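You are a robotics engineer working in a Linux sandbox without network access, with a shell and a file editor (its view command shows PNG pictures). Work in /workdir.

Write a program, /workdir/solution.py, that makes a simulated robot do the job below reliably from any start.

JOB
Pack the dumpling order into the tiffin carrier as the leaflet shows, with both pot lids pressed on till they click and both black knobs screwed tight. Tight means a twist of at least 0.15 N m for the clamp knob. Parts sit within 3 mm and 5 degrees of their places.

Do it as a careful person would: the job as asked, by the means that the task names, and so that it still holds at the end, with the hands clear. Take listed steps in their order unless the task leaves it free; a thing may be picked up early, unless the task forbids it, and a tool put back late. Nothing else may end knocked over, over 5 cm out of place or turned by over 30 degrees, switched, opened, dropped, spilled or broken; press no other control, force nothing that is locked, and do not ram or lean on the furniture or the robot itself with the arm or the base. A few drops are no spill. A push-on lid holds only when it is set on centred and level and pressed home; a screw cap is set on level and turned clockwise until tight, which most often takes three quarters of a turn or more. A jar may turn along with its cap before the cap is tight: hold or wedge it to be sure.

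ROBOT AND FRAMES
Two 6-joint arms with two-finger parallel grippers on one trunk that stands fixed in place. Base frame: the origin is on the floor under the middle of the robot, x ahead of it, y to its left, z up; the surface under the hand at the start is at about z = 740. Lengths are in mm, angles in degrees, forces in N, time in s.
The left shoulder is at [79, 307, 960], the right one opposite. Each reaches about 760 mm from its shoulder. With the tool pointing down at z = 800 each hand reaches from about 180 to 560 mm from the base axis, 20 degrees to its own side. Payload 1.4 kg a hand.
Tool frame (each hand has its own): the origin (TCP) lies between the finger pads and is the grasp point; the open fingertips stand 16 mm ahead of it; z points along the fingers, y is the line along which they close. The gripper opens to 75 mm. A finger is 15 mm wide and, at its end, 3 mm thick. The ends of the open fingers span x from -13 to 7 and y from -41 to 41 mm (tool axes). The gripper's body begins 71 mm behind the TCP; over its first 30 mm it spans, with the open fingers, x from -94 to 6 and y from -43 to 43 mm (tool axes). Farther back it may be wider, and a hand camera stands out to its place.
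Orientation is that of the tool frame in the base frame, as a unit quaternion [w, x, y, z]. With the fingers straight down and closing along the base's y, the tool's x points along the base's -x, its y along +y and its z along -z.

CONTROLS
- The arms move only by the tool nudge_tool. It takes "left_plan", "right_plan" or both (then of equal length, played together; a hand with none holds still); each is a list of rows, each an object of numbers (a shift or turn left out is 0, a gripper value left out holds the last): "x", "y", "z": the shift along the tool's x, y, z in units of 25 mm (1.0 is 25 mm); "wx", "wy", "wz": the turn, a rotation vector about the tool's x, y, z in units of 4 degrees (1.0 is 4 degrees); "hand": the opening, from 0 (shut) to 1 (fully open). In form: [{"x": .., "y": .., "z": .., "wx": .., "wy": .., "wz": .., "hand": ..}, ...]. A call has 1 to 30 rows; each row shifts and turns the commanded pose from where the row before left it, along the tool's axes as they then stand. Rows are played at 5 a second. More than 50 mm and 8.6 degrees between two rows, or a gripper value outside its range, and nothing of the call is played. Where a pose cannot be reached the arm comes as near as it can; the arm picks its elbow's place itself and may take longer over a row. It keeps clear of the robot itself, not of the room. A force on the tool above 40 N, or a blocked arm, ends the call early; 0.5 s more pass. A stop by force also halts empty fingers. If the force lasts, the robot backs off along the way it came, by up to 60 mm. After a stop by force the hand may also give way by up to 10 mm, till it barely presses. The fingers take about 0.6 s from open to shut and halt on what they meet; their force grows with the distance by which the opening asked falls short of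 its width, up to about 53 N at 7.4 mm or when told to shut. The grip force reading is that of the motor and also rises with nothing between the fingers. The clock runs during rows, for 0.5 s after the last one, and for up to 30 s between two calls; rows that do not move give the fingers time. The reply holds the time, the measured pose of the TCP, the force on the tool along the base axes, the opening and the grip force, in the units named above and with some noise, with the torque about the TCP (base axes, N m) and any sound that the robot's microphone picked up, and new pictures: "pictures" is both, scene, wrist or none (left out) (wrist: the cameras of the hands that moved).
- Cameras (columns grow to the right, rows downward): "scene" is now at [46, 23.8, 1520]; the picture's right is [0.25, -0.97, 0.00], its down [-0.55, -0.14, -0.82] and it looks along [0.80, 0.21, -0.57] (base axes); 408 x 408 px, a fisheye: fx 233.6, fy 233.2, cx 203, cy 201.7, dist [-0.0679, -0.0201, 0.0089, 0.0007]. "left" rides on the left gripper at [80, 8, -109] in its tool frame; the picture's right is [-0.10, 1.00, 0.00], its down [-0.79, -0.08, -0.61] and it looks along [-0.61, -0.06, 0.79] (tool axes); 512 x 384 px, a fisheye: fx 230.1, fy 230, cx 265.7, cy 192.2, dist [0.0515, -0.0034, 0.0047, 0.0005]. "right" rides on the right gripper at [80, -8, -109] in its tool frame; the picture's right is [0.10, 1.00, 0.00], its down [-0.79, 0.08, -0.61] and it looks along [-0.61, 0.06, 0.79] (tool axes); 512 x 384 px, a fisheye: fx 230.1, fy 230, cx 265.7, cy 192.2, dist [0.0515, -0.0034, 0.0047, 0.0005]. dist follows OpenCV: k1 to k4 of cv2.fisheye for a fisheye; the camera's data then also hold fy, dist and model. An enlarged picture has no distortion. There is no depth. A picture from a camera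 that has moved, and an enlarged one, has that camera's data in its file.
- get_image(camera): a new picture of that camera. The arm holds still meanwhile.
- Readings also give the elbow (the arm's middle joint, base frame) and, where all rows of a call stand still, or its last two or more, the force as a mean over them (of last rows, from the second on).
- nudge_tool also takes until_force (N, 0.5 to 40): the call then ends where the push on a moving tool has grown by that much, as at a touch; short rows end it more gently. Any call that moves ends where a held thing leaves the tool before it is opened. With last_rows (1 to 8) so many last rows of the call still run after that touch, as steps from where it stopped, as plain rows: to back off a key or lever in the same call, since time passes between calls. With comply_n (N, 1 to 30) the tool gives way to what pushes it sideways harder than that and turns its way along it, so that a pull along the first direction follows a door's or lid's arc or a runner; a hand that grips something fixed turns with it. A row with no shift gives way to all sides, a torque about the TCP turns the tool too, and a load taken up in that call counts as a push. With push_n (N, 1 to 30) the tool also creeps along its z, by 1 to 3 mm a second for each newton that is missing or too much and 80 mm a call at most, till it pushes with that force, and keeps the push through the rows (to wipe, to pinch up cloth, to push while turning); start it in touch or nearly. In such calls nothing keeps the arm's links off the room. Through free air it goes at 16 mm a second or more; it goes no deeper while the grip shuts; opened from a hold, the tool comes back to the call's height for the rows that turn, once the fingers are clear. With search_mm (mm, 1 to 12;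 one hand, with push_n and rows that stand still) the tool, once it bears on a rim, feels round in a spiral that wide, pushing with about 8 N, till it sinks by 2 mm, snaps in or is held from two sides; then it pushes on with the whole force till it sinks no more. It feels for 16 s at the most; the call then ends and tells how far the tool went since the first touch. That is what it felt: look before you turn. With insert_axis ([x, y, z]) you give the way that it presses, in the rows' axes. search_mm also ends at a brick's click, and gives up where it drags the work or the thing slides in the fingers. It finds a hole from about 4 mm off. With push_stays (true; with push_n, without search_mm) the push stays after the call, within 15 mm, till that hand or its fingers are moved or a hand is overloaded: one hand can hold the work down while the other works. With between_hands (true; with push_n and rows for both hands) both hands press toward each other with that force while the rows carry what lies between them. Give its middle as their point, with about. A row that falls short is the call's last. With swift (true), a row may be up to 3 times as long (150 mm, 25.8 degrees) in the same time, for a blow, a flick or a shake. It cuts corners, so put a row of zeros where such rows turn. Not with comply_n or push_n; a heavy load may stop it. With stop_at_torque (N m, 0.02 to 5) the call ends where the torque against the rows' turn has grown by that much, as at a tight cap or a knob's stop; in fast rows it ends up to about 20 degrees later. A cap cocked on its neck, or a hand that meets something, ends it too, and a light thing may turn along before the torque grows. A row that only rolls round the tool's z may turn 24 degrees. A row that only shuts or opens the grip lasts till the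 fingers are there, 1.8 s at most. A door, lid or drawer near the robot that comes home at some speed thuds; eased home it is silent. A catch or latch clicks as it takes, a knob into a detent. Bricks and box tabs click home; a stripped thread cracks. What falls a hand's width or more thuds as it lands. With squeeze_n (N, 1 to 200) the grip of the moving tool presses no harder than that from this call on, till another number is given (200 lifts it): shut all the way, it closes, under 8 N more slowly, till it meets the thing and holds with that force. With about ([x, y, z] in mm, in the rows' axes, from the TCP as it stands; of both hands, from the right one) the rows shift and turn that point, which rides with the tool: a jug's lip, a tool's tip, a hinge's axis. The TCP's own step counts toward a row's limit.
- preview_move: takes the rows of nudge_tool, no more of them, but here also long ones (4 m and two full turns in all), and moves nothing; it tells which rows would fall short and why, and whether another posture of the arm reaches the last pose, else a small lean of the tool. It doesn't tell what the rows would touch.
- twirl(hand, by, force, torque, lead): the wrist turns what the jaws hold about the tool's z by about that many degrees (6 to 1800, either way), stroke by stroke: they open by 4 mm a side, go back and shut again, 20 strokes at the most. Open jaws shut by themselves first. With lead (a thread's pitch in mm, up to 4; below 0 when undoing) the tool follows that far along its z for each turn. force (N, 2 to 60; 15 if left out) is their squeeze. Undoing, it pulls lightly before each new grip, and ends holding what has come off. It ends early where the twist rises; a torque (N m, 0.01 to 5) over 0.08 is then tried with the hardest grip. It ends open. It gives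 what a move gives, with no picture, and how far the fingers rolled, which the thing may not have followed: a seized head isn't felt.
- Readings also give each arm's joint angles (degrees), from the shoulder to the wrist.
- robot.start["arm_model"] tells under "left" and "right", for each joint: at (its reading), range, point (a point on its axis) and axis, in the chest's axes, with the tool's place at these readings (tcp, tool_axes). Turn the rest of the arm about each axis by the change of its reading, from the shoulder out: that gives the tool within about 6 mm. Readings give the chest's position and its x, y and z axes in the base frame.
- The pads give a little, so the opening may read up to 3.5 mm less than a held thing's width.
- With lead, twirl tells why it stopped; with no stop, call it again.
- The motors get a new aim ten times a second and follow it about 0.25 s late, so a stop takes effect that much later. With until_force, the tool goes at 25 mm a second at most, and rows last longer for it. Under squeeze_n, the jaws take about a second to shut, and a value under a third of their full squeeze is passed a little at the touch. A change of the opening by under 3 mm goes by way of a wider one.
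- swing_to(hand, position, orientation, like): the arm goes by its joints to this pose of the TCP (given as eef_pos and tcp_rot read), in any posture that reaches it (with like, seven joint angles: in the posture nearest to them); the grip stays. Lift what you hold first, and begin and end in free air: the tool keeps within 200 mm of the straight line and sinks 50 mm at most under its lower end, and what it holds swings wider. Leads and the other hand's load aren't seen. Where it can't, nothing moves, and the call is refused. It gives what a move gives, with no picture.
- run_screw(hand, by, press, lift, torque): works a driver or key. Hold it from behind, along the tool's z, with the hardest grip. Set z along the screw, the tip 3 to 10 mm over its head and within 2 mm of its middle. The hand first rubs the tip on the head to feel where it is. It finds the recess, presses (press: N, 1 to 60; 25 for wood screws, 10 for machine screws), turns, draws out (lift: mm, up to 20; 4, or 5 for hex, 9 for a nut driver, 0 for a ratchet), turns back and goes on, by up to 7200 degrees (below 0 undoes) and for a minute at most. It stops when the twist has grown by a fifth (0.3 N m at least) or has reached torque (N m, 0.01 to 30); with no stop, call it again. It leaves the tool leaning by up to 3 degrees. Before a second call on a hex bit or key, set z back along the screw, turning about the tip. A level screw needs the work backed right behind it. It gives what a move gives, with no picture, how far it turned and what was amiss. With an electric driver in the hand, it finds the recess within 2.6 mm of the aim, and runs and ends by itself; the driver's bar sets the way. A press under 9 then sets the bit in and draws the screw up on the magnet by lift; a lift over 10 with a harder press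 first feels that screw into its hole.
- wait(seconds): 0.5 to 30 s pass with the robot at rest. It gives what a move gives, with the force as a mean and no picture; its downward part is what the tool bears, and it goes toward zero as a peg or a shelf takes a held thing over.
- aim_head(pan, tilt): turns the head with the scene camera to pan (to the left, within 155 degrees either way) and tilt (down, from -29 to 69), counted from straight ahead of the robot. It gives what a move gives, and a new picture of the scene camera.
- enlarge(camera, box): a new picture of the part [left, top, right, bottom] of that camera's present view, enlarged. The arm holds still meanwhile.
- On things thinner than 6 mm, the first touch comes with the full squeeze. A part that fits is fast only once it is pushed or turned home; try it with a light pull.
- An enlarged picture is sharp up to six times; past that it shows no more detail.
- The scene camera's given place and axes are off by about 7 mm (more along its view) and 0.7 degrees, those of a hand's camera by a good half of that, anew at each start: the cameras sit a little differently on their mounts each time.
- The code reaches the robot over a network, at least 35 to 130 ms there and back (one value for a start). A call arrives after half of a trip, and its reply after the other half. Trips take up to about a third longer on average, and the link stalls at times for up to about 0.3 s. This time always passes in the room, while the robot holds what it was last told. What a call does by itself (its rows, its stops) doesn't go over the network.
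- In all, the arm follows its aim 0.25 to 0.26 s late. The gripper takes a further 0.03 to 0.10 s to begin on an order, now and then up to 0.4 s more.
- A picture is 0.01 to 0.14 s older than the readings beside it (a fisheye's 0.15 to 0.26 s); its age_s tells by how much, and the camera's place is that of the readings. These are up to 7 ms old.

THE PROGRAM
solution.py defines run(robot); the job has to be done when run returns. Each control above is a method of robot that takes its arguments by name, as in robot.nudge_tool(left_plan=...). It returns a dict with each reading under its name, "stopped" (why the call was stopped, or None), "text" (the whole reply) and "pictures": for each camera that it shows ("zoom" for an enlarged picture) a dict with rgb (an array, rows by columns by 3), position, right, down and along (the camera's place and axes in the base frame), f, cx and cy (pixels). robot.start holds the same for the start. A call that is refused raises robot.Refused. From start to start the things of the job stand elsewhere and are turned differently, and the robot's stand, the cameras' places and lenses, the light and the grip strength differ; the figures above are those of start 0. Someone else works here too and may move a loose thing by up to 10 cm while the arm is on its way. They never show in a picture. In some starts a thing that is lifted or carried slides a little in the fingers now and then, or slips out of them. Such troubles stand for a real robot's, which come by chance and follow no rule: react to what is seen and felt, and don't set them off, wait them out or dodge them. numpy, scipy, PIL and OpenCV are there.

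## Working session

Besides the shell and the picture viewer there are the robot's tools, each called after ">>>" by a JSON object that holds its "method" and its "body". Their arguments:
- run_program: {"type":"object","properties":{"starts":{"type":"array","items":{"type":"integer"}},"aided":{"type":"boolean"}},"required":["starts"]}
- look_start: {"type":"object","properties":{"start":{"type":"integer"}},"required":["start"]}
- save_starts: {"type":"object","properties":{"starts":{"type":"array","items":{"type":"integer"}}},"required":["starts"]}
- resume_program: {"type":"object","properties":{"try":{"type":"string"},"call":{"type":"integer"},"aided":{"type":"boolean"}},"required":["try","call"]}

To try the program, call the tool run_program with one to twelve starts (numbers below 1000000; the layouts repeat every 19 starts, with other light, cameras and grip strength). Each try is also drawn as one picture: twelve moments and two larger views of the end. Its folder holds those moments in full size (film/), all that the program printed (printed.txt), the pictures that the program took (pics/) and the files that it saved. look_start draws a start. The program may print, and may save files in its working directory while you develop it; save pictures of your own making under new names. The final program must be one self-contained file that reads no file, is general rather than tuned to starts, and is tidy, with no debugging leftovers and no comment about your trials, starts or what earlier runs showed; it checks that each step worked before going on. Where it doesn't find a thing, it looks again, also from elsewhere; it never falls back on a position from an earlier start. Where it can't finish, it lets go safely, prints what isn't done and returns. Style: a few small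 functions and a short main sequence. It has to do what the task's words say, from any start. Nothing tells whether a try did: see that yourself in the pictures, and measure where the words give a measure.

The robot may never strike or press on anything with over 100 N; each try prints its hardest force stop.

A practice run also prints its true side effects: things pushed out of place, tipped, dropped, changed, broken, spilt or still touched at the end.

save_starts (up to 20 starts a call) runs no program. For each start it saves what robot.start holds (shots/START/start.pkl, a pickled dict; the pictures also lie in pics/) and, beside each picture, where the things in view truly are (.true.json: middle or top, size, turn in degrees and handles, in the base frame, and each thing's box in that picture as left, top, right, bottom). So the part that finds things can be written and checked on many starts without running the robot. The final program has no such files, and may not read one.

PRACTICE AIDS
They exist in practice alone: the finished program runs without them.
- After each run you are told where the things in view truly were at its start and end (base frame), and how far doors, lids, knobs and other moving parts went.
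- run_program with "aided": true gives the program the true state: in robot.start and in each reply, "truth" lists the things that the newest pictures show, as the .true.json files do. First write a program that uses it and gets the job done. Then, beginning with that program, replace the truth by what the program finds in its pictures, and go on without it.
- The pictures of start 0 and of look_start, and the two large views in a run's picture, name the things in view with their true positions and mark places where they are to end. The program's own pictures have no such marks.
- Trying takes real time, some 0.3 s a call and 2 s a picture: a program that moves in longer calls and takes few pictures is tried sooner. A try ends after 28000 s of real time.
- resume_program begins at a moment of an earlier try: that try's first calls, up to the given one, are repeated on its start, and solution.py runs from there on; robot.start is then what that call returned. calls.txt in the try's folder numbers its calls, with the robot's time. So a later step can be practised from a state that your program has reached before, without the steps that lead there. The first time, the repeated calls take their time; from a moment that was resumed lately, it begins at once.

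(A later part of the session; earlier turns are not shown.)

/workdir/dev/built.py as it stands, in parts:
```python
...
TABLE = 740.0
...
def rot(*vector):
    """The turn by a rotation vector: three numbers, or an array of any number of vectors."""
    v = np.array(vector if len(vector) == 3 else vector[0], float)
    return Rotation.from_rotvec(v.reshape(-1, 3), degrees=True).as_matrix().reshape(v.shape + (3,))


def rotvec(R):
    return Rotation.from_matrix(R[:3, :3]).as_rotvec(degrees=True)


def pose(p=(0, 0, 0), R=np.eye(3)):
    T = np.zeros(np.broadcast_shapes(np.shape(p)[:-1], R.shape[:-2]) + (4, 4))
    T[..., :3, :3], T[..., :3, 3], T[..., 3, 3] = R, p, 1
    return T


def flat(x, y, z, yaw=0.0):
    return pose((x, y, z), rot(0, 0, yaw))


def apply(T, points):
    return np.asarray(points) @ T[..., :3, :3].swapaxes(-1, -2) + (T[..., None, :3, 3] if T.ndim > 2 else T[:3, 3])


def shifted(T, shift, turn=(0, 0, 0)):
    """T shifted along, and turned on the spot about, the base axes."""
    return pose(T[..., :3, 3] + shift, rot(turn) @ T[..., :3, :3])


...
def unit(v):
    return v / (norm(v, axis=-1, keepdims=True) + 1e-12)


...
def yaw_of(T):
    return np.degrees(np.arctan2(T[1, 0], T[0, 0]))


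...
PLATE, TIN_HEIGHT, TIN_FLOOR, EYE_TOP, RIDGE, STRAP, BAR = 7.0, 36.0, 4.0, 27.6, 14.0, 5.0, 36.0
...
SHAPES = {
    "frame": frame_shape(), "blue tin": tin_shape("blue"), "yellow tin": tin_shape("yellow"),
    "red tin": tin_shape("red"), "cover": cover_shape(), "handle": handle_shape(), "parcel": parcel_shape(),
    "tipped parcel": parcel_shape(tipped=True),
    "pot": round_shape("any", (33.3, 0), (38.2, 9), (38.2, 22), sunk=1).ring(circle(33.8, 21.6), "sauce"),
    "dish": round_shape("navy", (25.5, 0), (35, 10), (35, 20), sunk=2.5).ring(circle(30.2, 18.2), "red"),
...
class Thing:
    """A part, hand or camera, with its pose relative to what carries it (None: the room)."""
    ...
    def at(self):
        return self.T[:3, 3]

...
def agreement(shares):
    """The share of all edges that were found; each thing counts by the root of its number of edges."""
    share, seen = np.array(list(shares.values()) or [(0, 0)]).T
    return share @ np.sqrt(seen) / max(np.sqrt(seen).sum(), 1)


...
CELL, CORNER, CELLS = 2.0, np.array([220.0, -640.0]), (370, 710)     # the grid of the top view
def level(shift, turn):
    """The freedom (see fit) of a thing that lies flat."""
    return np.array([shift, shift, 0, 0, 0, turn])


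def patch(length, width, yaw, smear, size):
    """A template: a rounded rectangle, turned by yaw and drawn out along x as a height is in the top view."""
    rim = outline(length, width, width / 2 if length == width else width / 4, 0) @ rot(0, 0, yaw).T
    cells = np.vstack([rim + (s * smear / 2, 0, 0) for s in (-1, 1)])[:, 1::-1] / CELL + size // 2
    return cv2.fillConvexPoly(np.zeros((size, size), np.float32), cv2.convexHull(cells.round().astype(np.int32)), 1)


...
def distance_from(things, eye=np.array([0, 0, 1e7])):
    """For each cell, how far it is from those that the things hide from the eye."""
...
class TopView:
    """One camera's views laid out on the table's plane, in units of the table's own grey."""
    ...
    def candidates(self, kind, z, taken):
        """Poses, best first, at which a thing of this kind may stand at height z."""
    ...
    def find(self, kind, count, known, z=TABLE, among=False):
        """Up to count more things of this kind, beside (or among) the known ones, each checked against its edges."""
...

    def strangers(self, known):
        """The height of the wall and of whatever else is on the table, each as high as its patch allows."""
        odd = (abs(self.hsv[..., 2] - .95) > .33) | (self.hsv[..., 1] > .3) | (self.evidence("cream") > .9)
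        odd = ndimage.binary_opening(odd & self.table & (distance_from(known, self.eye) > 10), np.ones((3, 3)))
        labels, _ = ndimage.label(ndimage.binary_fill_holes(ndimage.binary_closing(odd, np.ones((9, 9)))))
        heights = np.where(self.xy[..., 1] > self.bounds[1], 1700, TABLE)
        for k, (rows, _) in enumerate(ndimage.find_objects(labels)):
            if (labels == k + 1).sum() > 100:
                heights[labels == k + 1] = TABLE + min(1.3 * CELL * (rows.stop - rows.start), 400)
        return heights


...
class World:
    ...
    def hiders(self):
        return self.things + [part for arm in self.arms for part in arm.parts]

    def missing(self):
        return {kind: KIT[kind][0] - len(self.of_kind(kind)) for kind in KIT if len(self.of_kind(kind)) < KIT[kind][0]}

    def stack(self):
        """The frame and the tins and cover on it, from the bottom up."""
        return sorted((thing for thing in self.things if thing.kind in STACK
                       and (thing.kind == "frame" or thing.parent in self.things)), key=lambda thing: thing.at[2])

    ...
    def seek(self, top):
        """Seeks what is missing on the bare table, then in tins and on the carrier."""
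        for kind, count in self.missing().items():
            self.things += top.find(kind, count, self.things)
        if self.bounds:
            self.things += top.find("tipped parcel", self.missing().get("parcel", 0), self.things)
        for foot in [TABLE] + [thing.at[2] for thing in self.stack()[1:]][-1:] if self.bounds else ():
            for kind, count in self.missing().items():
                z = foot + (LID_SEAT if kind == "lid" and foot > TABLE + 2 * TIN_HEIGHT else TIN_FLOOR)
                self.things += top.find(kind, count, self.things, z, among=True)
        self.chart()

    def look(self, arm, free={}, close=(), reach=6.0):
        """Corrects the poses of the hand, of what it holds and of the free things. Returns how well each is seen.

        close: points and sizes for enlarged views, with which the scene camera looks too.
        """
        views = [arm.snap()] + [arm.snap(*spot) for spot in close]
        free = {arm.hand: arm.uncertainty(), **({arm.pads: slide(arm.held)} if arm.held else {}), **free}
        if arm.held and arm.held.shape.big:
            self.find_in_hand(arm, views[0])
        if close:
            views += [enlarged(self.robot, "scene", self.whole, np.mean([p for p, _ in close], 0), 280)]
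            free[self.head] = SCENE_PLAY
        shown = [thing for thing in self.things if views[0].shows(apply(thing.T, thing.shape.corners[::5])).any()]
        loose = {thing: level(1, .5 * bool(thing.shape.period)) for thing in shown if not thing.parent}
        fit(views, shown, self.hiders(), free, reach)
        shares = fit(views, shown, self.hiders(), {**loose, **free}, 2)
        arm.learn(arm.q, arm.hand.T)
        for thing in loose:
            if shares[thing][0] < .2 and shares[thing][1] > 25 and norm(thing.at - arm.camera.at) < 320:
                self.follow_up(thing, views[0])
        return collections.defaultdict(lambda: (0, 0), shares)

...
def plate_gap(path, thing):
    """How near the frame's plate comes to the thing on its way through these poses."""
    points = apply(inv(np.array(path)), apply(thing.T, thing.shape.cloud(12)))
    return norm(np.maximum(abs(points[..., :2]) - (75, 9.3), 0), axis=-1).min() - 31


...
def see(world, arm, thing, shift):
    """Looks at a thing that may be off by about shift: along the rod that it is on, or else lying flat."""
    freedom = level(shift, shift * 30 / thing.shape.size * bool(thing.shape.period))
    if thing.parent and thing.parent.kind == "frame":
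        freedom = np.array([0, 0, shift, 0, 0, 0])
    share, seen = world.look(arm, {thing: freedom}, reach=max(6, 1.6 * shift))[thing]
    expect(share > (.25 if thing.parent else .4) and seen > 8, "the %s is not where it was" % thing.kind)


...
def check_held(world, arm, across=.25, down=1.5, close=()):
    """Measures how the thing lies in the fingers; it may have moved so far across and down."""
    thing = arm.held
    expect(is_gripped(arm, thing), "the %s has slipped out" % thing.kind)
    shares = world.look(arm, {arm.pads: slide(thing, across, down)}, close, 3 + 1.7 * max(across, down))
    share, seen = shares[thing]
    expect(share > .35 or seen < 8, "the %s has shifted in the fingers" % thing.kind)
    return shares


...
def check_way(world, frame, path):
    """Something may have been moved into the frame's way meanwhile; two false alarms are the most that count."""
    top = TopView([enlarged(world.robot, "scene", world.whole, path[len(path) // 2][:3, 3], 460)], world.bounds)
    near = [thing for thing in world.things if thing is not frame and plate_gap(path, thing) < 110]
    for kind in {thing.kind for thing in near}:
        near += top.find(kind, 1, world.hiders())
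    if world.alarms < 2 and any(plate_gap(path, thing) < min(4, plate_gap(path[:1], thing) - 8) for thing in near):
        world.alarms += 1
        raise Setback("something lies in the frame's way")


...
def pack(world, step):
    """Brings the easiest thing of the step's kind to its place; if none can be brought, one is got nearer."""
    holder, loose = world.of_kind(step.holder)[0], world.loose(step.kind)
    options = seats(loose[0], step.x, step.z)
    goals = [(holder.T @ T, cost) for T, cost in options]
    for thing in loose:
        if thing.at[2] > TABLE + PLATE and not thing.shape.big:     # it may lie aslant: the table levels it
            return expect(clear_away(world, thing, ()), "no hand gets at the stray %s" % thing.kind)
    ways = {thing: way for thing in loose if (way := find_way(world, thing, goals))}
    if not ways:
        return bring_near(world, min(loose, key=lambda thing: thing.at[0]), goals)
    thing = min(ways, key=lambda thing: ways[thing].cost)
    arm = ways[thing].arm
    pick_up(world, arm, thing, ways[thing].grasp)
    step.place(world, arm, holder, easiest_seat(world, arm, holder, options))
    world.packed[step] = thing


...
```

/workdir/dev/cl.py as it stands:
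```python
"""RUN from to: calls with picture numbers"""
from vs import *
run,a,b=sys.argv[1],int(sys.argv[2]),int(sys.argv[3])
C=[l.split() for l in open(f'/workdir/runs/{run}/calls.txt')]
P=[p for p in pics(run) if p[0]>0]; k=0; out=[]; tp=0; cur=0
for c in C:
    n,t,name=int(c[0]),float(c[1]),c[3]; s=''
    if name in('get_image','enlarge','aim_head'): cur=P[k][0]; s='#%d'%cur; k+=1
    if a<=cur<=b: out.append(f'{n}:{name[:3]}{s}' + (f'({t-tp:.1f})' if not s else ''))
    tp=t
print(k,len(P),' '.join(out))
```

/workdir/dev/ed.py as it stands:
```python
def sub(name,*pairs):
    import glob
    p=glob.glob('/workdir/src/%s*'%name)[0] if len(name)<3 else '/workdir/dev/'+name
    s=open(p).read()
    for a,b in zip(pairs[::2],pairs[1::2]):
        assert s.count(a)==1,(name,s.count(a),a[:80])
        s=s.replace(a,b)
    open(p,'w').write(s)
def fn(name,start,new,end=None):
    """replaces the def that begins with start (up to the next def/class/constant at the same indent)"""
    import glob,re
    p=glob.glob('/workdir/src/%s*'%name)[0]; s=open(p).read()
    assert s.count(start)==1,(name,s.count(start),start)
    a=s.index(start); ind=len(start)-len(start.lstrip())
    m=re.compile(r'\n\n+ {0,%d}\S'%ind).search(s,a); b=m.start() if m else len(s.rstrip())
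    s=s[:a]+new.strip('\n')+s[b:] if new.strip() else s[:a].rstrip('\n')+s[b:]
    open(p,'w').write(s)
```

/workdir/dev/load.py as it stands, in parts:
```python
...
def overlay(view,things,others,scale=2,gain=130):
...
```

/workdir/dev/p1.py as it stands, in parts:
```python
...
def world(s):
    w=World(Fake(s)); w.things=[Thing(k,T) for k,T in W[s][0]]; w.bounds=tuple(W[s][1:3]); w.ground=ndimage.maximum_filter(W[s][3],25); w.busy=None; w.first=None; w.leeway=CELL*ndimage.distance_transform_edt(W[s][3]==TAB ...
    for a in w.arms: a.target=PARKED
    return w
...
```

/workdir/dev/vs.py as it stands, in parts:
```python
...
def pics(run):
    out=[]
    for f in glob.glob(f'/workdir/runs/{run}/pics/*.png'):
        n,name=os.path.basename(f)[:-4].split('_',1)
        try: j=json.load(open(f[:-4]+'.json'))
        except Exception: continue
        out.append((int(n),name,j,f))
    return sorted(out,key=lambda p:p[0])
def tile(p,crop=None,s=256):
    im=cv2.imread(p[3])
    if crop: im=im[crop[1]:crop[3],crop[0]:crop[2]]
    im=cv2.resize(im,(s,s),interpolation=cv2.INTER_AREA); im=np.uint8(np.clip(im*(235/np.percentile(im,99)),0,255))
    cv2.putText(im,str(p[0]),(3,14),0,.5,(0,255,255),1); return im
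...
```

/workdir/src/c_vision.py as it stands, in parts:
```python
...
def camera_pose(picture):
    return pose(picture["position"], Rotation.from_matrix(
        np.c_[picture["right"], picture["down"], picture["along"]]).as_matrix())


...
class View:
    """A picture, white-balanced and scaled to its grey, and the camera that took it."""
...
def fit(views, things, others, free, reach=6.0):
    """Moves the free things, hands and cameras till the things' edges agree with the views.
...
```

View /workdir/pics/a.png

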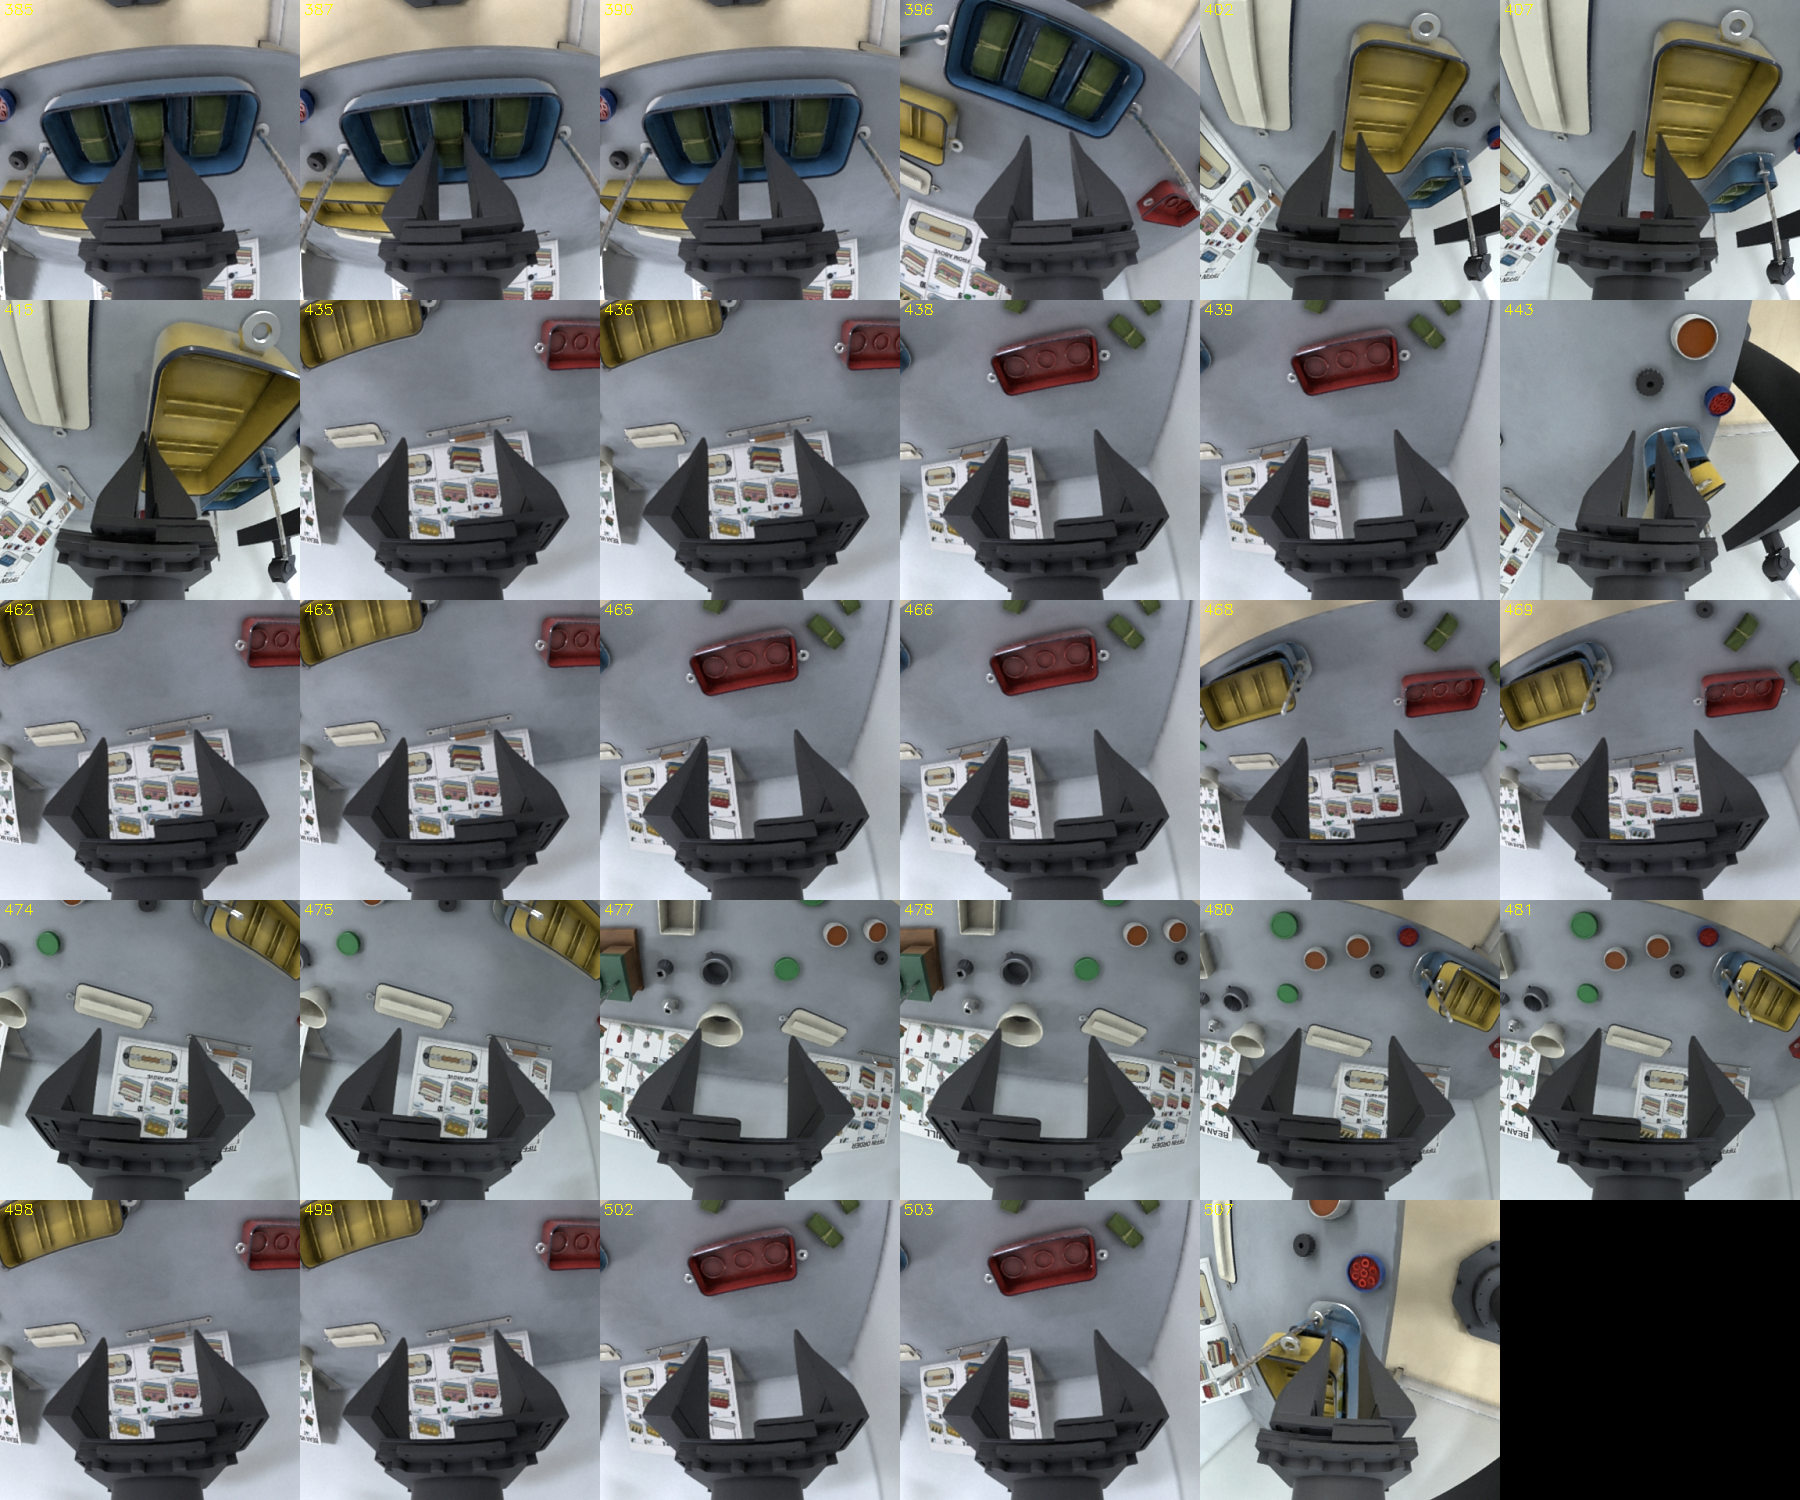

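```bash
cd /workdir/dev; export OMP_NUM_THREADS=1 OPENBLAS_NUM_THREADS=1; python3 - <<'E'
from vs import *
P=pics('048_start141'); by={p[0]:p for p in P}
sc=[p for p in P if p[1]=='zoom' and p[2]['position'][2]>1400 and p[0]>420]
first=[p for i,p in enumerate(sc) if norm(np.array(p[2]['along'])-sc[0][2]['along'])<.01] if (norm:=np.linalg.norm) else 0
print([p[0] for p in first])
t=[tile(p,None,450) for p in (first[:7]+first[-1:])]
t+=[np.zeros((450,450,3),np.uint8)]*(-len(t)%4)
cv2.imwrite('/workdir/pics/a.png',np.vstack([np.hstack(t[i:i+4]) for i in range(0,len(t),4)]))
E
python3 cl.py 048_start141 470 800 | tr ' ' '\n' | grep -c .; sed -n 60,135p ../src/b_shapes.py
```

```text
[422, 423, 424, 425, 426, 427, 428, 429, 430, 431, 444, 449, 450, 452, 453, 454, 455, 456, 457, 458, 459, 486, 487, 488, 489, 490, 491, 492, 493, 494, 495, 508, 513, 514, 515, 516, 517, 518, 519, 520, 521, 522, 535, 540, 541, 542, 543, 544, 545, 546, 547, 548, 549, 560, 561, 567, 568, 569, 570, 571, 572, 573, 574, 575, 576, 583, 589, 590, 591, 592, 593, 594, 595, 596, 597, 598, 601, 606, 607, 608, 609, 610, 611, 612, 613, 614, 615, 618, 624, 625, 626, 627, 628, 629, 630, 631, 632, 633, 636, 641, 642, 643, 644, 645, 646, 647, 648, 649, 650, 653, 658, 659, 660, 661, 662, 663, 664, 665, 666, 667, 670, 676, 677, 678, 679, 680, 681, 682, 683, 684, 685, 688, 693, 694, 695, 696, 697, 698, 699, 700, 701, 702, 705]
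232
            for corners in block[ConvexHull(block).simplices]:
                n = int(norm(corners - np.roll(corners, 1, 0), axis=1).max() / spacing) + 1
                points.append(np.array([(i, j, n - i - j) for i in range(n + 1) for j in range(n + 1 - i)]) @ corners / n)
        points = np.vstack([self.corners] + points)
        return points[np.unique((points / spacing).round(), axis=0, return_index=True)[1]]

    def contour(self, points, look, where=lambda point: True):
        """The silhouette of the points' convex hull, from wherever it is seen."""
        hull, rows = ConvexHull(points), []
        for face, neighbours in enumerate(hull.neighbors):
            for k, other in enumerate(neighbours):
                n1, n2 = hull.equations[face, :3], hull.equations[other, :3]
                if other > face and n1 @ n2 < .9999:
                    rows += self._edge(*points[np.delete(hull.simplices[face], k)], n1, n2, 0, 0, look)
        self.edges = np.vstack([self.edges] + [row for row in rows if where(row)])
        return self

    def body(self, points, look):
        return self.block(points).contour(points, look)

    def ring(self, points, look, side=1, radius=0.0):
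        """A level loop seen from above; what has the look lies inside it (side 1) or outside (-1)."""
        rows = []
        for a, b in zip(points, np.roll(points, -1, 0)):
            rows += self._edge(a, b, UP, side * np.cross(unit(b - a), UP), radius, 1, look)
        self.edges = np.vstack([self.edges] + rows)
        return self


ROD, ROD_TOP = 96.0, 151.0              # from the middle to a rod or an eye; a rod's height
PLATE, TIN_HEIGHT, TIN_FLOOR, EYE_TOP, RIDGE, STRAP, BAR = 7.0, 36.0, 4.0, 27.6, 14.0, 5.0, 36.0
LID_SEAT, THREAD_TOP, KNOB_SEAT = 20.0, 138.5, 134.0     # a lid over its tin's foot; a knob loose and tight
BAYS, RINGS = (-50.0, 50.0, 0.0), (-55.0, 55.0)


def with_eyes(shape, diameter, low, high, rim=2.5, hole=6.8, look="light"):
    for x in (-ROD, ROD):
        shape.block(turned((diameter, low), (diameter, high), x=x)[::3]).ring(circle(hole, high, x), look, -1)
        shape.contour(turned((diameter, high - rim), (diameter, high), x=x), look, where=lambda p: abs(p[0]) > 91)
    return shape


def tin_shape(colour):
    shape = Shape().block(box((-80, 80), (-37, 37), (0, TIN_FLOOR)))
    outer, inner = outline(170, 84, 16, 0, steps=3), outline(165, 79, 13.5, 0, steps=3)
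    for k in range(len(outer)):
        foot = np.vstack([outer[[k - 1, k]], inner[[k - 1, k]]])
        shape.block(np.vstack([foot, foot + TIN_HEIGHT * UP]))
    shape.contour(np.vstack([outline(167.3, 81.1, 15, z) for z in (0, 34.6)]), colour, where=lambda p: p[2] < 30)
    rim = outline(167.7, 81.6, 14.8, 34.6)
    shape.ring(rim, colour, 1, -1.4).ring(rim, "dark", 1, 1.4)
    return with_eyes(shape, 18.6, EYE_TOP - 3, EYE_TOP)


def frame_shape():
    shape = Shape().block(np.vstack([outline(212, 80.5, 31, z, steps=4) for z in (0, PLATE)]))
    shape.ring(outline(212, 80.5, 31, 4), "light")
    for x in (-ROD, ROD):
        rod = turned((5.8, PLATE), (5.8, ROD_TOP - 2.5), (4, ROD_TOP - .3), x=x)
        shape.block(rod[::3]).contour(rod, "any")
    return shape


def cover_shape():
    shape = Shape().block(np.vstack([outline(170, 84, 16, z, steps=3) for z in (0, 2.5)]))
    shape.block(box((-75, 75), (-11.5, 11.5), (2.5, RIDGE))).ring(outline(166.3, 80.4, 14.6, 2.7), "light")
    shape.contour(np.vstack([outline(170.5, 85, 16.5, z) for z in (.5, 3)]), "dark")
    return with_eyes(shape, 18.3, 0, 2.5)


def handle_shape():
    shape = Shape().block(box((-88, 88), (-8.8, 8.8), (0, STRAP))).block(box((-51, 51), (-2.5, 2.5), (STRAP, 38.3)))
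    shape.contour(box((-86, 86), (-8.8, 8.8), (STRAP - .3, STRAP)), "any", where=lambda p: abs(p[0]) < 85)
    shape.body(turned((14.4, -34), (14.4, 34))[:, ::-1] + (0, 0, BAR), "wood")
    return with_eyes(shape, 21.1, 0, STRAP, rim=.3, hole=8.8, look="any")
```

View /workdir/pics/a.png

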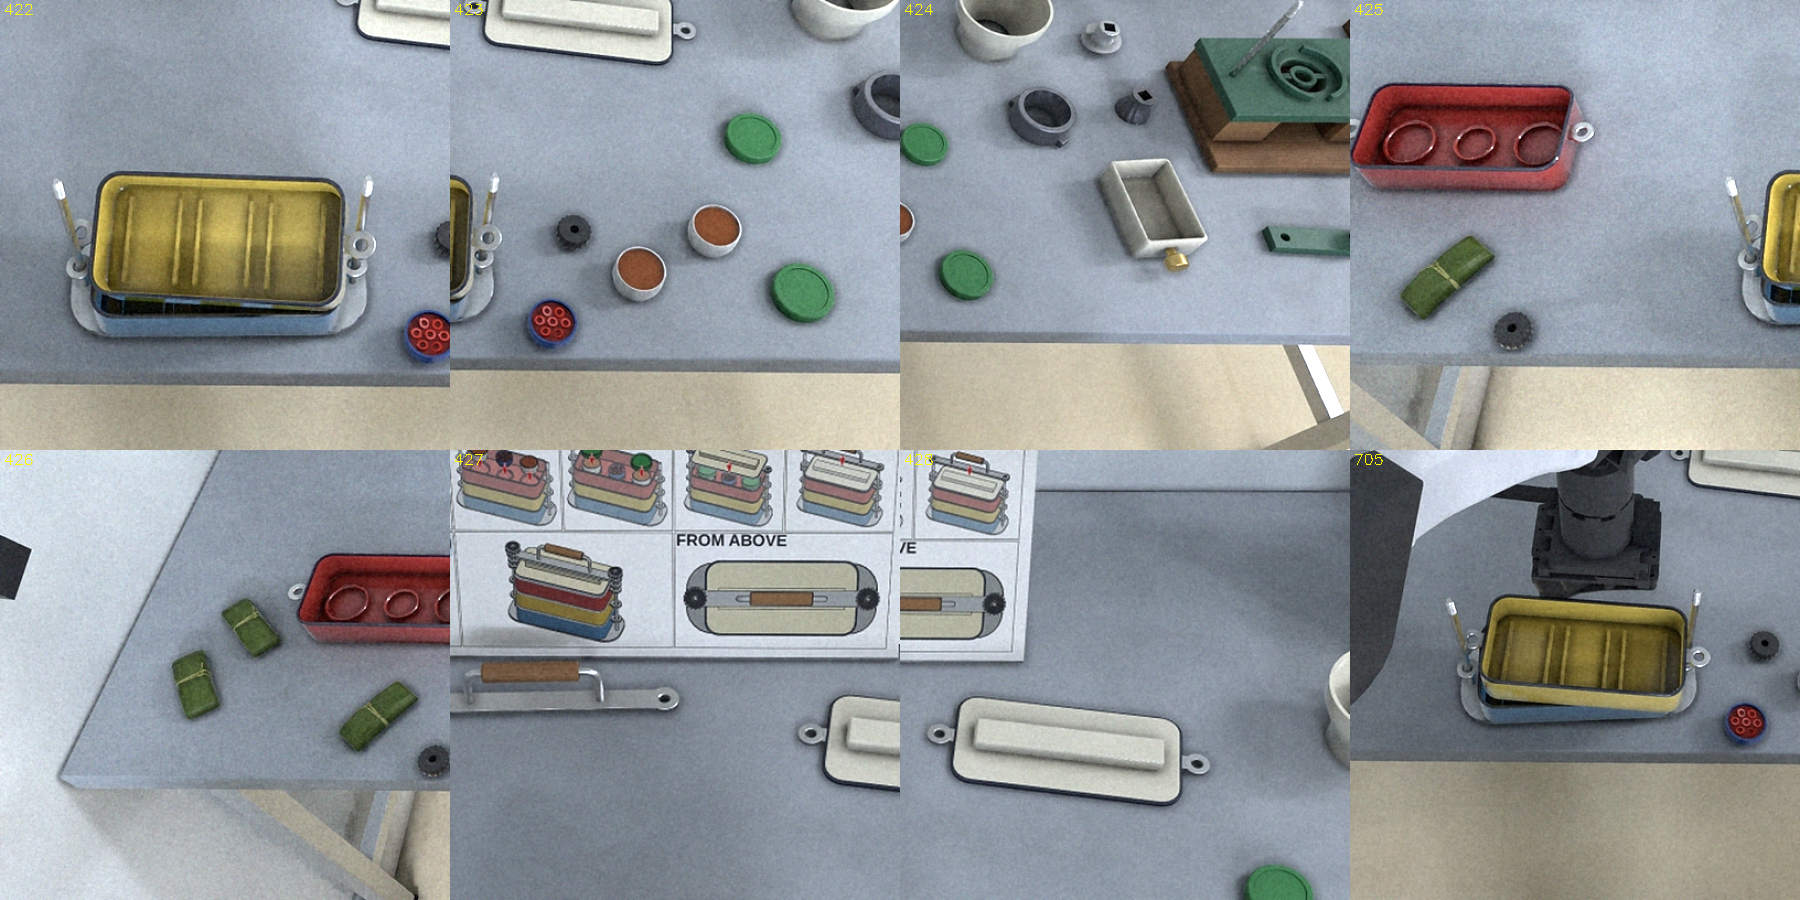

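```bash
cd /workdir/dev; export OMP_NUM_THREADS=1 OPENBLAS_NUM_THREADS=1; python3 - <<'E'
from vs import *
norm=np.linalg.norm; rows=[]
for run in ('048_start140','048_start142'):
    P=pics(run); sc=[p for p in P if p[1]=='zoom' and p[2]['position'][2]>1400]; ns={p[0] for p in sc}
    sv=[n for n in sorted(ns) if all(n+k in ns for k in range(5)) and n-1 not in ns]; print(run,sv)
    n=sv[-1]; W=[p for p in P if p[1]!='zoom']; i=max(i for i,p in enumerate(W) if p[0]<n)
    print([(p[0],np.round(p[2]['position']).tolist()) for p in W[i-2:i+4]])
    rows.append(np.hstack([tile(p,(76,0,460,384),330) for p in W[i-2:i+4]]))
for run in ('048_start141','048_start144'):
    P=pics(run); sc=[p for p in P if p[1]=='zoom' and p[2]['position'][2]>1400]; ns={p[0] for p in sc}
    one=[p for p in sc if p[0]-1 not in ns and p[0]+1 not in ns][:6]; print(run,[p[0] for p in one])
    rows.append(np.hstack([tile(p,None,330) for p in one]))
cv2.imwrite('/workdir/pics/a.png',np.vstack(rows))
E
```

```text
048_start140 [3, 684]
[(665, [388.0, -148.0, 974.0]), (673, [517.0, -68.0, 804.0]), (675, [522.0, -72.0, 801.0]), (695, [507.0, -124.0, 825.0]), (700, [515.0, -125.0, 823.0]), (704, [525.0, -132.0, 828.0])]
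048_start142 [3, 686]
[(668, [382.0, 103.0, 997.0]), (676, [576.0, -215.0, 807.0]), (678, [580.0, -215.0, 802.0]), (698, [579.0, -300.0, 806.0]), (702, [584.0, -292.0, 802.0]), (706, [586.0, -277.0, 811.0])]
048_start141 [155, 191, 227, 265, 273, 282]
048_start144 [183, 217, 253, 308, 317, 322]
```

View /workdir/pics/a.png

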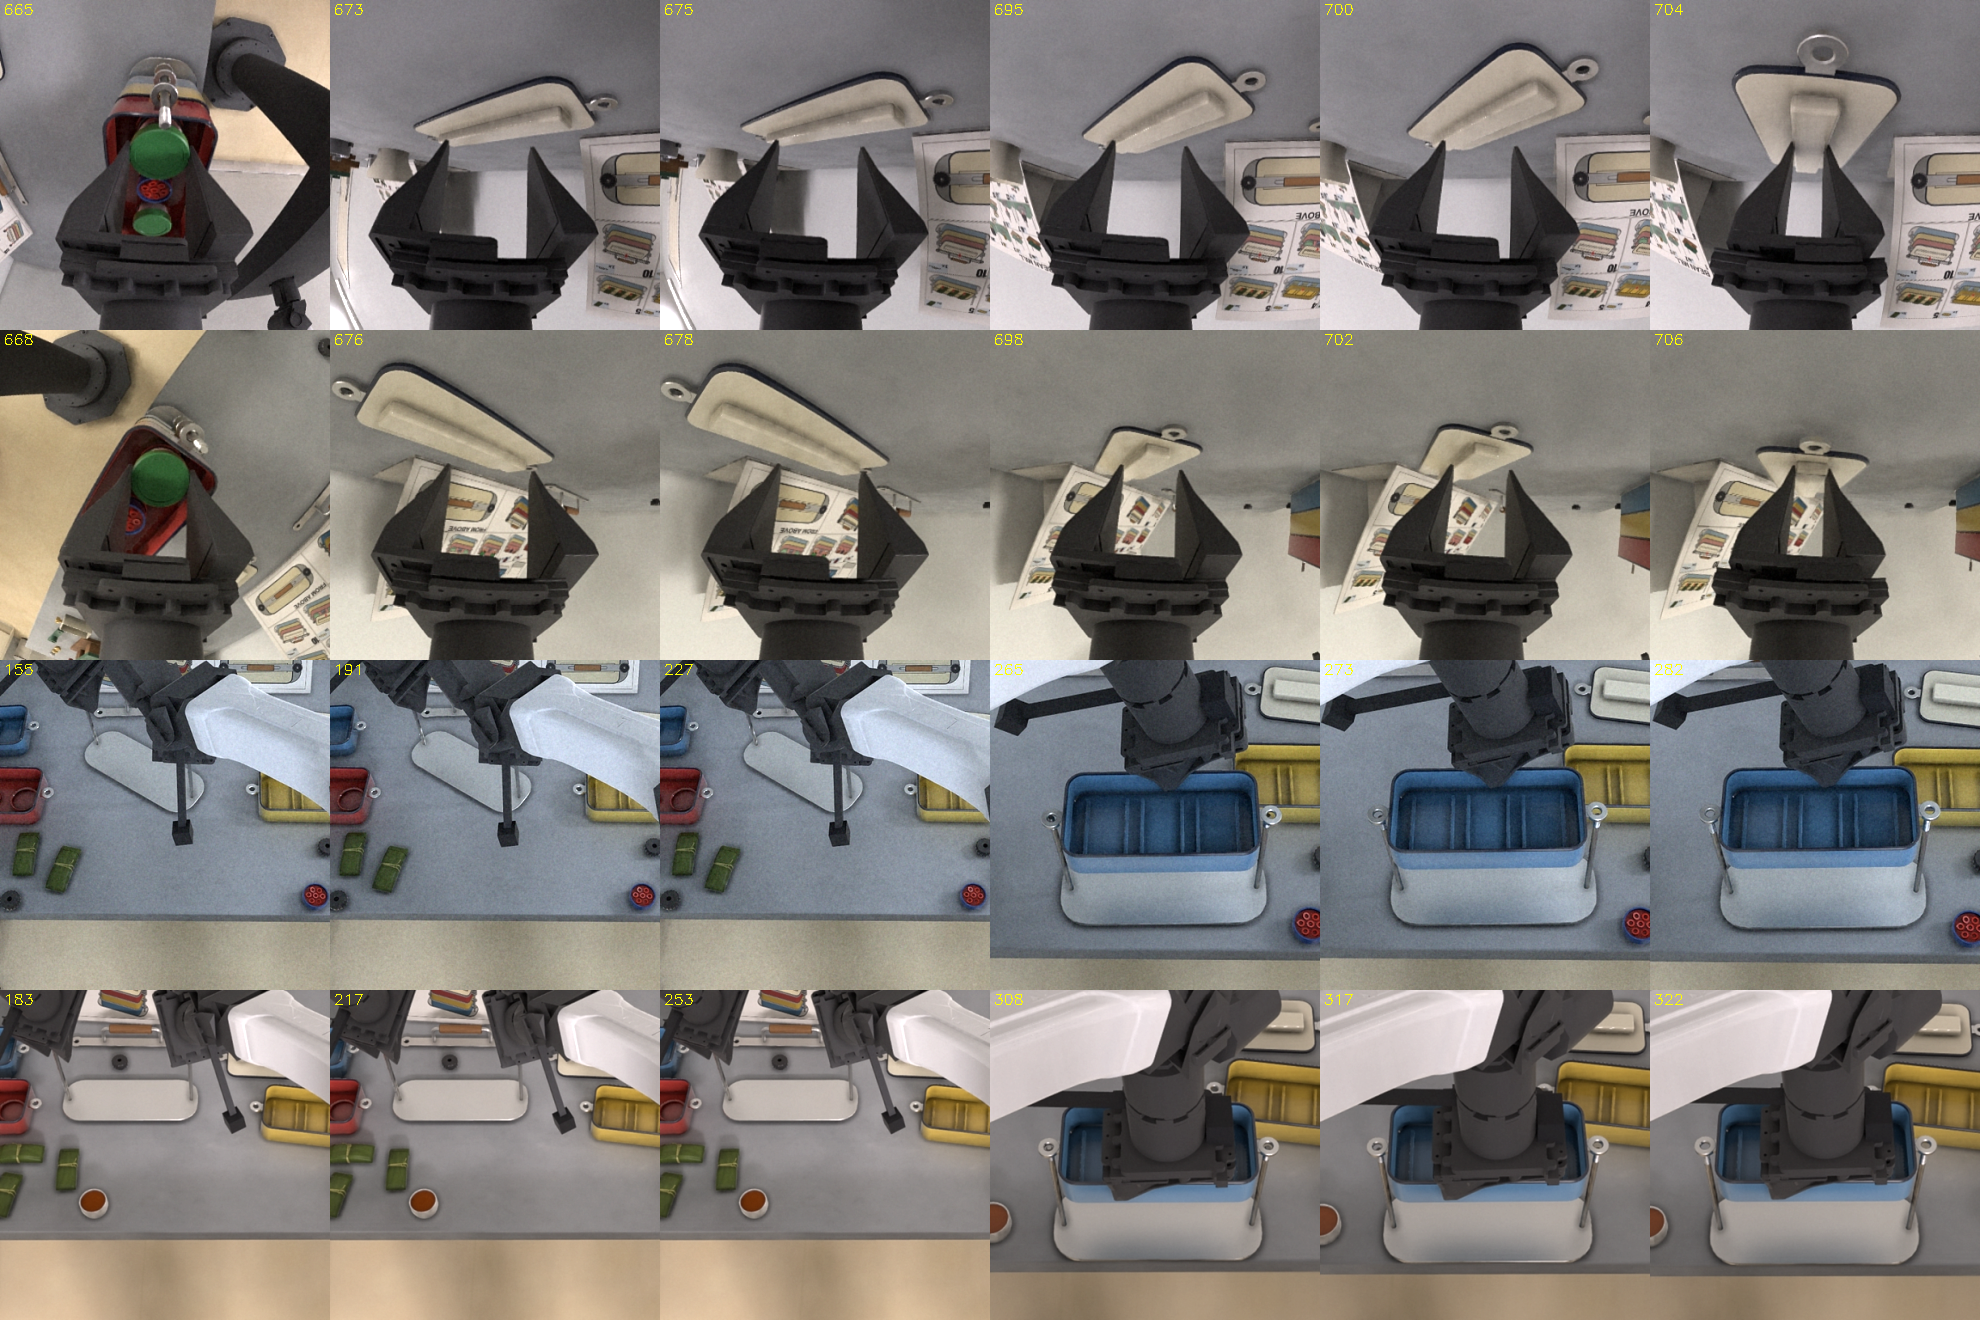

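```bash
cd /workdir/dev; export OMP_NUM_THREADS=1 OPENBLAS_NUM_THREADS=1; cp -r ../src ../src_bak11; python3 - <<'E'
from ed import *
sub('h','''    near = [thing for thing in world.things if thing is not frame and plate_gap(path, thing) < 110]
    for kind in {thing.kind for thing in near}:
        near += top.find(kind, 1, world.hiders())
''','''    near = [thing for thing in world.things if thing is not frame and plate_gap(path, thing) < 110]
    cameras = np.array([arm.camera.at - top.eye for arm in world.arms])      # their black housings look like knobs
    for kind in {thing.kind for thing in near}:
        near += [thing for thing in top.find(kind, 1, world.hiders())
                 if norm(np.cross(cameras, unit(thing.at - top.eye)), axis=1).min() > 50]
''','''    if thing.parent and thing.parent.kind == "frame":
        freedom = np.array([0, 0, shift, 0, 0, 0])
''','''    if thing.parent and thing.parent.kind == "frame":
        freedom = np.array([0, 0, shift, 0, 0, 0])
    elif is_aloft(thing) and thing.shape.big:
        freedom = shift * np.array([1, 1, 1, 1, .5, .5])
''','''along the rod that it is on, or else lying flat."""''','''along the rod that it is on, any way if aloft, else flat."""''')
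sub('d','''def patch(''','''def is_aloft(thing):
    """Whether a loose thing lies on something else."""
    return not thing.parent and thing.at[2] > TABLE + PLATE


def patch(''','''    def strangers(''','''    def find_aslant(self, kind, known, z):
        """A big thing that has fallen onto something of height z, and may lean; None if there is none."""
        best, mark = None, .55
        for T in itertools.islice(self.candidates(kind, z + 5, np.zeros(CELLS, bool)), 1):
            for roll, (up, aside) in itertools.product((0, -18, 18, -36, 36), ((0, 0), (10, 0), (0, -12), (0, 12))):
                thing = Thing(kind, T @ pose((0, aside + roll / 3, up + abs(roll) / 3), rot(roll, 0, 0)))
                for reach in (16, 8, 4):
                    share, seen = fit(self.views, [thing], [thing], {thing: np.array([9, 9, 9, 9, 5, 7])}, reach)[thing]
                if share > mark and seen > 40 and thing.at[2] > z - 18:
                    best, mark = thing, share
        return best

    def strangers(''')
sub('f','''        """Seeks what is missing on the bare table, then in tins and on the carrier."""
''','''        """Seeks what is missing: big things on top of the carrier, all on the bare table, then in tins."""
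        for kind in self.missing() if self.packed else ():
            if SHAPES[kind].big and (found := top.find_aslant(kind, self.things, self.top_of_stack())):
                self.things.append(found)
''')
E
cat > f7.py <<'E'
from load import *
from vs import pics
import time
run='048_start141'; by={p[0]:p for p in pics(run)}
pic=lambda n:{**by[n][2],'rgb':cv2.imread(by[n][3])[...,::-1].copy()}
whole=[p for p in by.values() if p[1]=='scene'][-1]
head=Thing('camera',camera_pose(whole[2]))
def views(ns):
    out=[]
    for n in ns:
        out.append(View(pic(n),Thing('camera',camera_pose(pic(n)),head)))
    return out
E
sed -n '/^class View/,/def pixels/p' ../src/c_vision.py | head -8; python3 - <<'E'
import json
for n in ('422','423'): print({k:v for k,v in json.load(open('/workdir/runs/048_start141/pics/%s_zoom.json'%n)).items()})
E
```

```text
class View:
    """A picture, white-balanced and scaled to its grey, and the camera that took it."""

    def __init__(self, picture, camera):
        self.camera, self.dist = camera, picture.get("dist")
        self.f = np.array([picture["f"], picture.get("fy", picture["f"])])
        self.centre = np.array([picture["cx"], picture["cy"]])
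        rgb = cv2.GaussianBlur(picture["rgb"].astype(np.float32), (0, 0), .7)
{'position': [30.6, 0.1, 1488.8], 'right': [0.0007, -1.0, 0.0], 'down': [-0.8201, -0.0006, -0.5722], 'along': [0.5722, 0.0004, -0.8201], 'f': 1014.7, 'cx': 225.3, 'cy': 83.2, 'age_s': 0.197}
{'position': [30.6, 0.1, 1488.8], 'right': [0.0007, -1.0, 0.0], 'down': [-0.8201, -0.0006, -0.5722], 'along': [0.5722, 0.0004, -0.8201], 'f': 948.7, 'cx': -61.2, 'cy': 85.7, 'age_s': 0.201}
```

```bash
cd /workdir/dev; export OMP_NUM_THREADS=1 OPENBLAS_NUM_THREADS=1; python3 - <<'E'
from ed import *
fn('d','    def find_aslant','''    def find_aslant(self, kind, base):
        """A big thing that has fallen onto the base and may lean, unless it is better seen lying on the table."""
        z, best, mark = apply(base.T, base.shape.corners)[:, 2].max() if base.kind != "frame" else TABLE + PLATE, None, .5
        for T in itertools.islice(self.candidates(kind, z + 5, distance_from([base], self.eye) > 70), 1):
            below = shifted(T, (T[:3, 3] - self.eye) * (z + 5 - TABLE) / (self.eye[2] - z - 5))
            guesses = [(below, level(10, 10), .05)] + [
                (T @ pose((0, aside + roll / 3, abs(roll) / 3), rot(roll, 0, 0)), np.array([9, 9, 9, 9, 5, 7]), 0)
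                for roll in (0, -18, 18, -36, 36) for aside in (0, -12, 12)]
            for guess, freedom, favour in guesses:
                thing = Thing(kind, guess)
                for reach in (16, 8, 4):
                    share, seen = fit(self.views, [thing], [thing], {thing: freedom}, reach)[thing]
                if share + favour > mark and seen > 40:
                    best, mark = thing, share + favour
        return [best] if best and is_aloft(best) else []
''')
sub('f','''            if SHAPES[kind].big and (found := top.find_aslant(kind, self.things, self.top_of_stack())):
                self.things.append(found)
''','''            self.things += top.find_aslant(kind, self.stack()[-1]) if SHAPES[kind].big else []
''','''if self.packed else ():''','''if self.stack()[1:] else ():''',
'''for thing in shown if not thing.parent}''','''for thing in shown if not thing.parent}''',
'''            if shares[thing][0] < .2 and shares[thing][1] > 25 and norm(thing.at - arm.camera.at) < 320:
''','''            share, seen = shares[thing]
            if share < .2 and seen > 25 and norm(thing.at - arm.camera.at) < 320 and not is_aloft(thing):
''')
sub('d',''' if base.kind != "frame" else TABLE + PLATE, None''',', None')
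sub('i','thing.at[2] > TABLE + PLATE and not','is_aloft(thing) and not')
E
cat >> f7.py <<'E'
fr=Thing('frame',flat(395,35,TABLE,-87)); blue=Thing('blue tin',fr.T@flat(0,0,PLATE),fr)
known=[fr,blue,Thing('red tin',flat(509,380,TABLE,-91)),Thing('cover',flat(650,-161,TABLE,-98)),Thing('parcel',flat(419,553,TABLE,32)),Thing('parcel',flat(388,371,TABLE,141)),Thing('pot',flat(390,-180,TABLE)),Thing('pot',flat(427,-244,TABLE)),Thing('lid',flat(380,-304,TABLE)),Thing('lid',flat(519,-294,TABLE))]
ims=[]
for k,ns in enumerate((range(422,432),range(513,523),range(567,577),range(693,703))):
    v=views(ns)
    if not k:
        for reach in (16,10,5): sh=fit(v,known[2:],known,{head:np.array([9,9,9,1,1,1.])},reach)
        print('calib %.2f'%agreement(sh))
    top=TopView(v,(340,600)); t0=time.time(); r=top.find_aslant('yellow tin',blue)
    for t in r:
        print(t.at.round(1),rotvec(inv(flat(0,0,0,yaw_of(t.T)))@t.T).round(1),round(yaw_of(t.T),1),fit(v,[t],[t],{},3)[t],'%.1fs'%(time.time()-t0))
    ims.append(overlay(v[0],r+[blue],r+known,1)[100:,:])
    for kind,base in (('red tin',flat(470,330,TABLE+7,90)),('cover',flat(580,-161,TABLE+7,90)),('cover',flat(580,-161,TABLE+79,90)),('red tin',flat(450,380,TABLE+43,90))) if not k else (): print('  neg',kind,[(t.at.round(),fit(v,[t],[t],{},3)[t]) for t in top.find_aslant(kind,Thing('blue tin',base))])
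cv2.imwrite('/workdir/pics/a.png',np.hstack(ims)[...,::-1])
E
python3 f7.py
```

```text
calib 0.86
[395.8  29.4 801.6] [-21.6  10.7   2. ] 81.8 (np.float64(0.6352506688564499), 865) 3.3s
  neg red tin []
  neg cover []
  neg cover []
  neg red tin []
[382.5  15.1 804.8] [-21.4  10.8   2. ] 81.3 (np.float64(0.6354860416566482), 891) 2.9s
[379.   14.2 790.2] [ 0.3  0.5 -0. ] 85.2 (np.float64(0.8528200002625125), 908) 2.8s
[377.   14.3 790.7] [ 0.3  0.6 -0. ] 84.9 (np.float64(0.8436707089235495), 910) 3.1s
```

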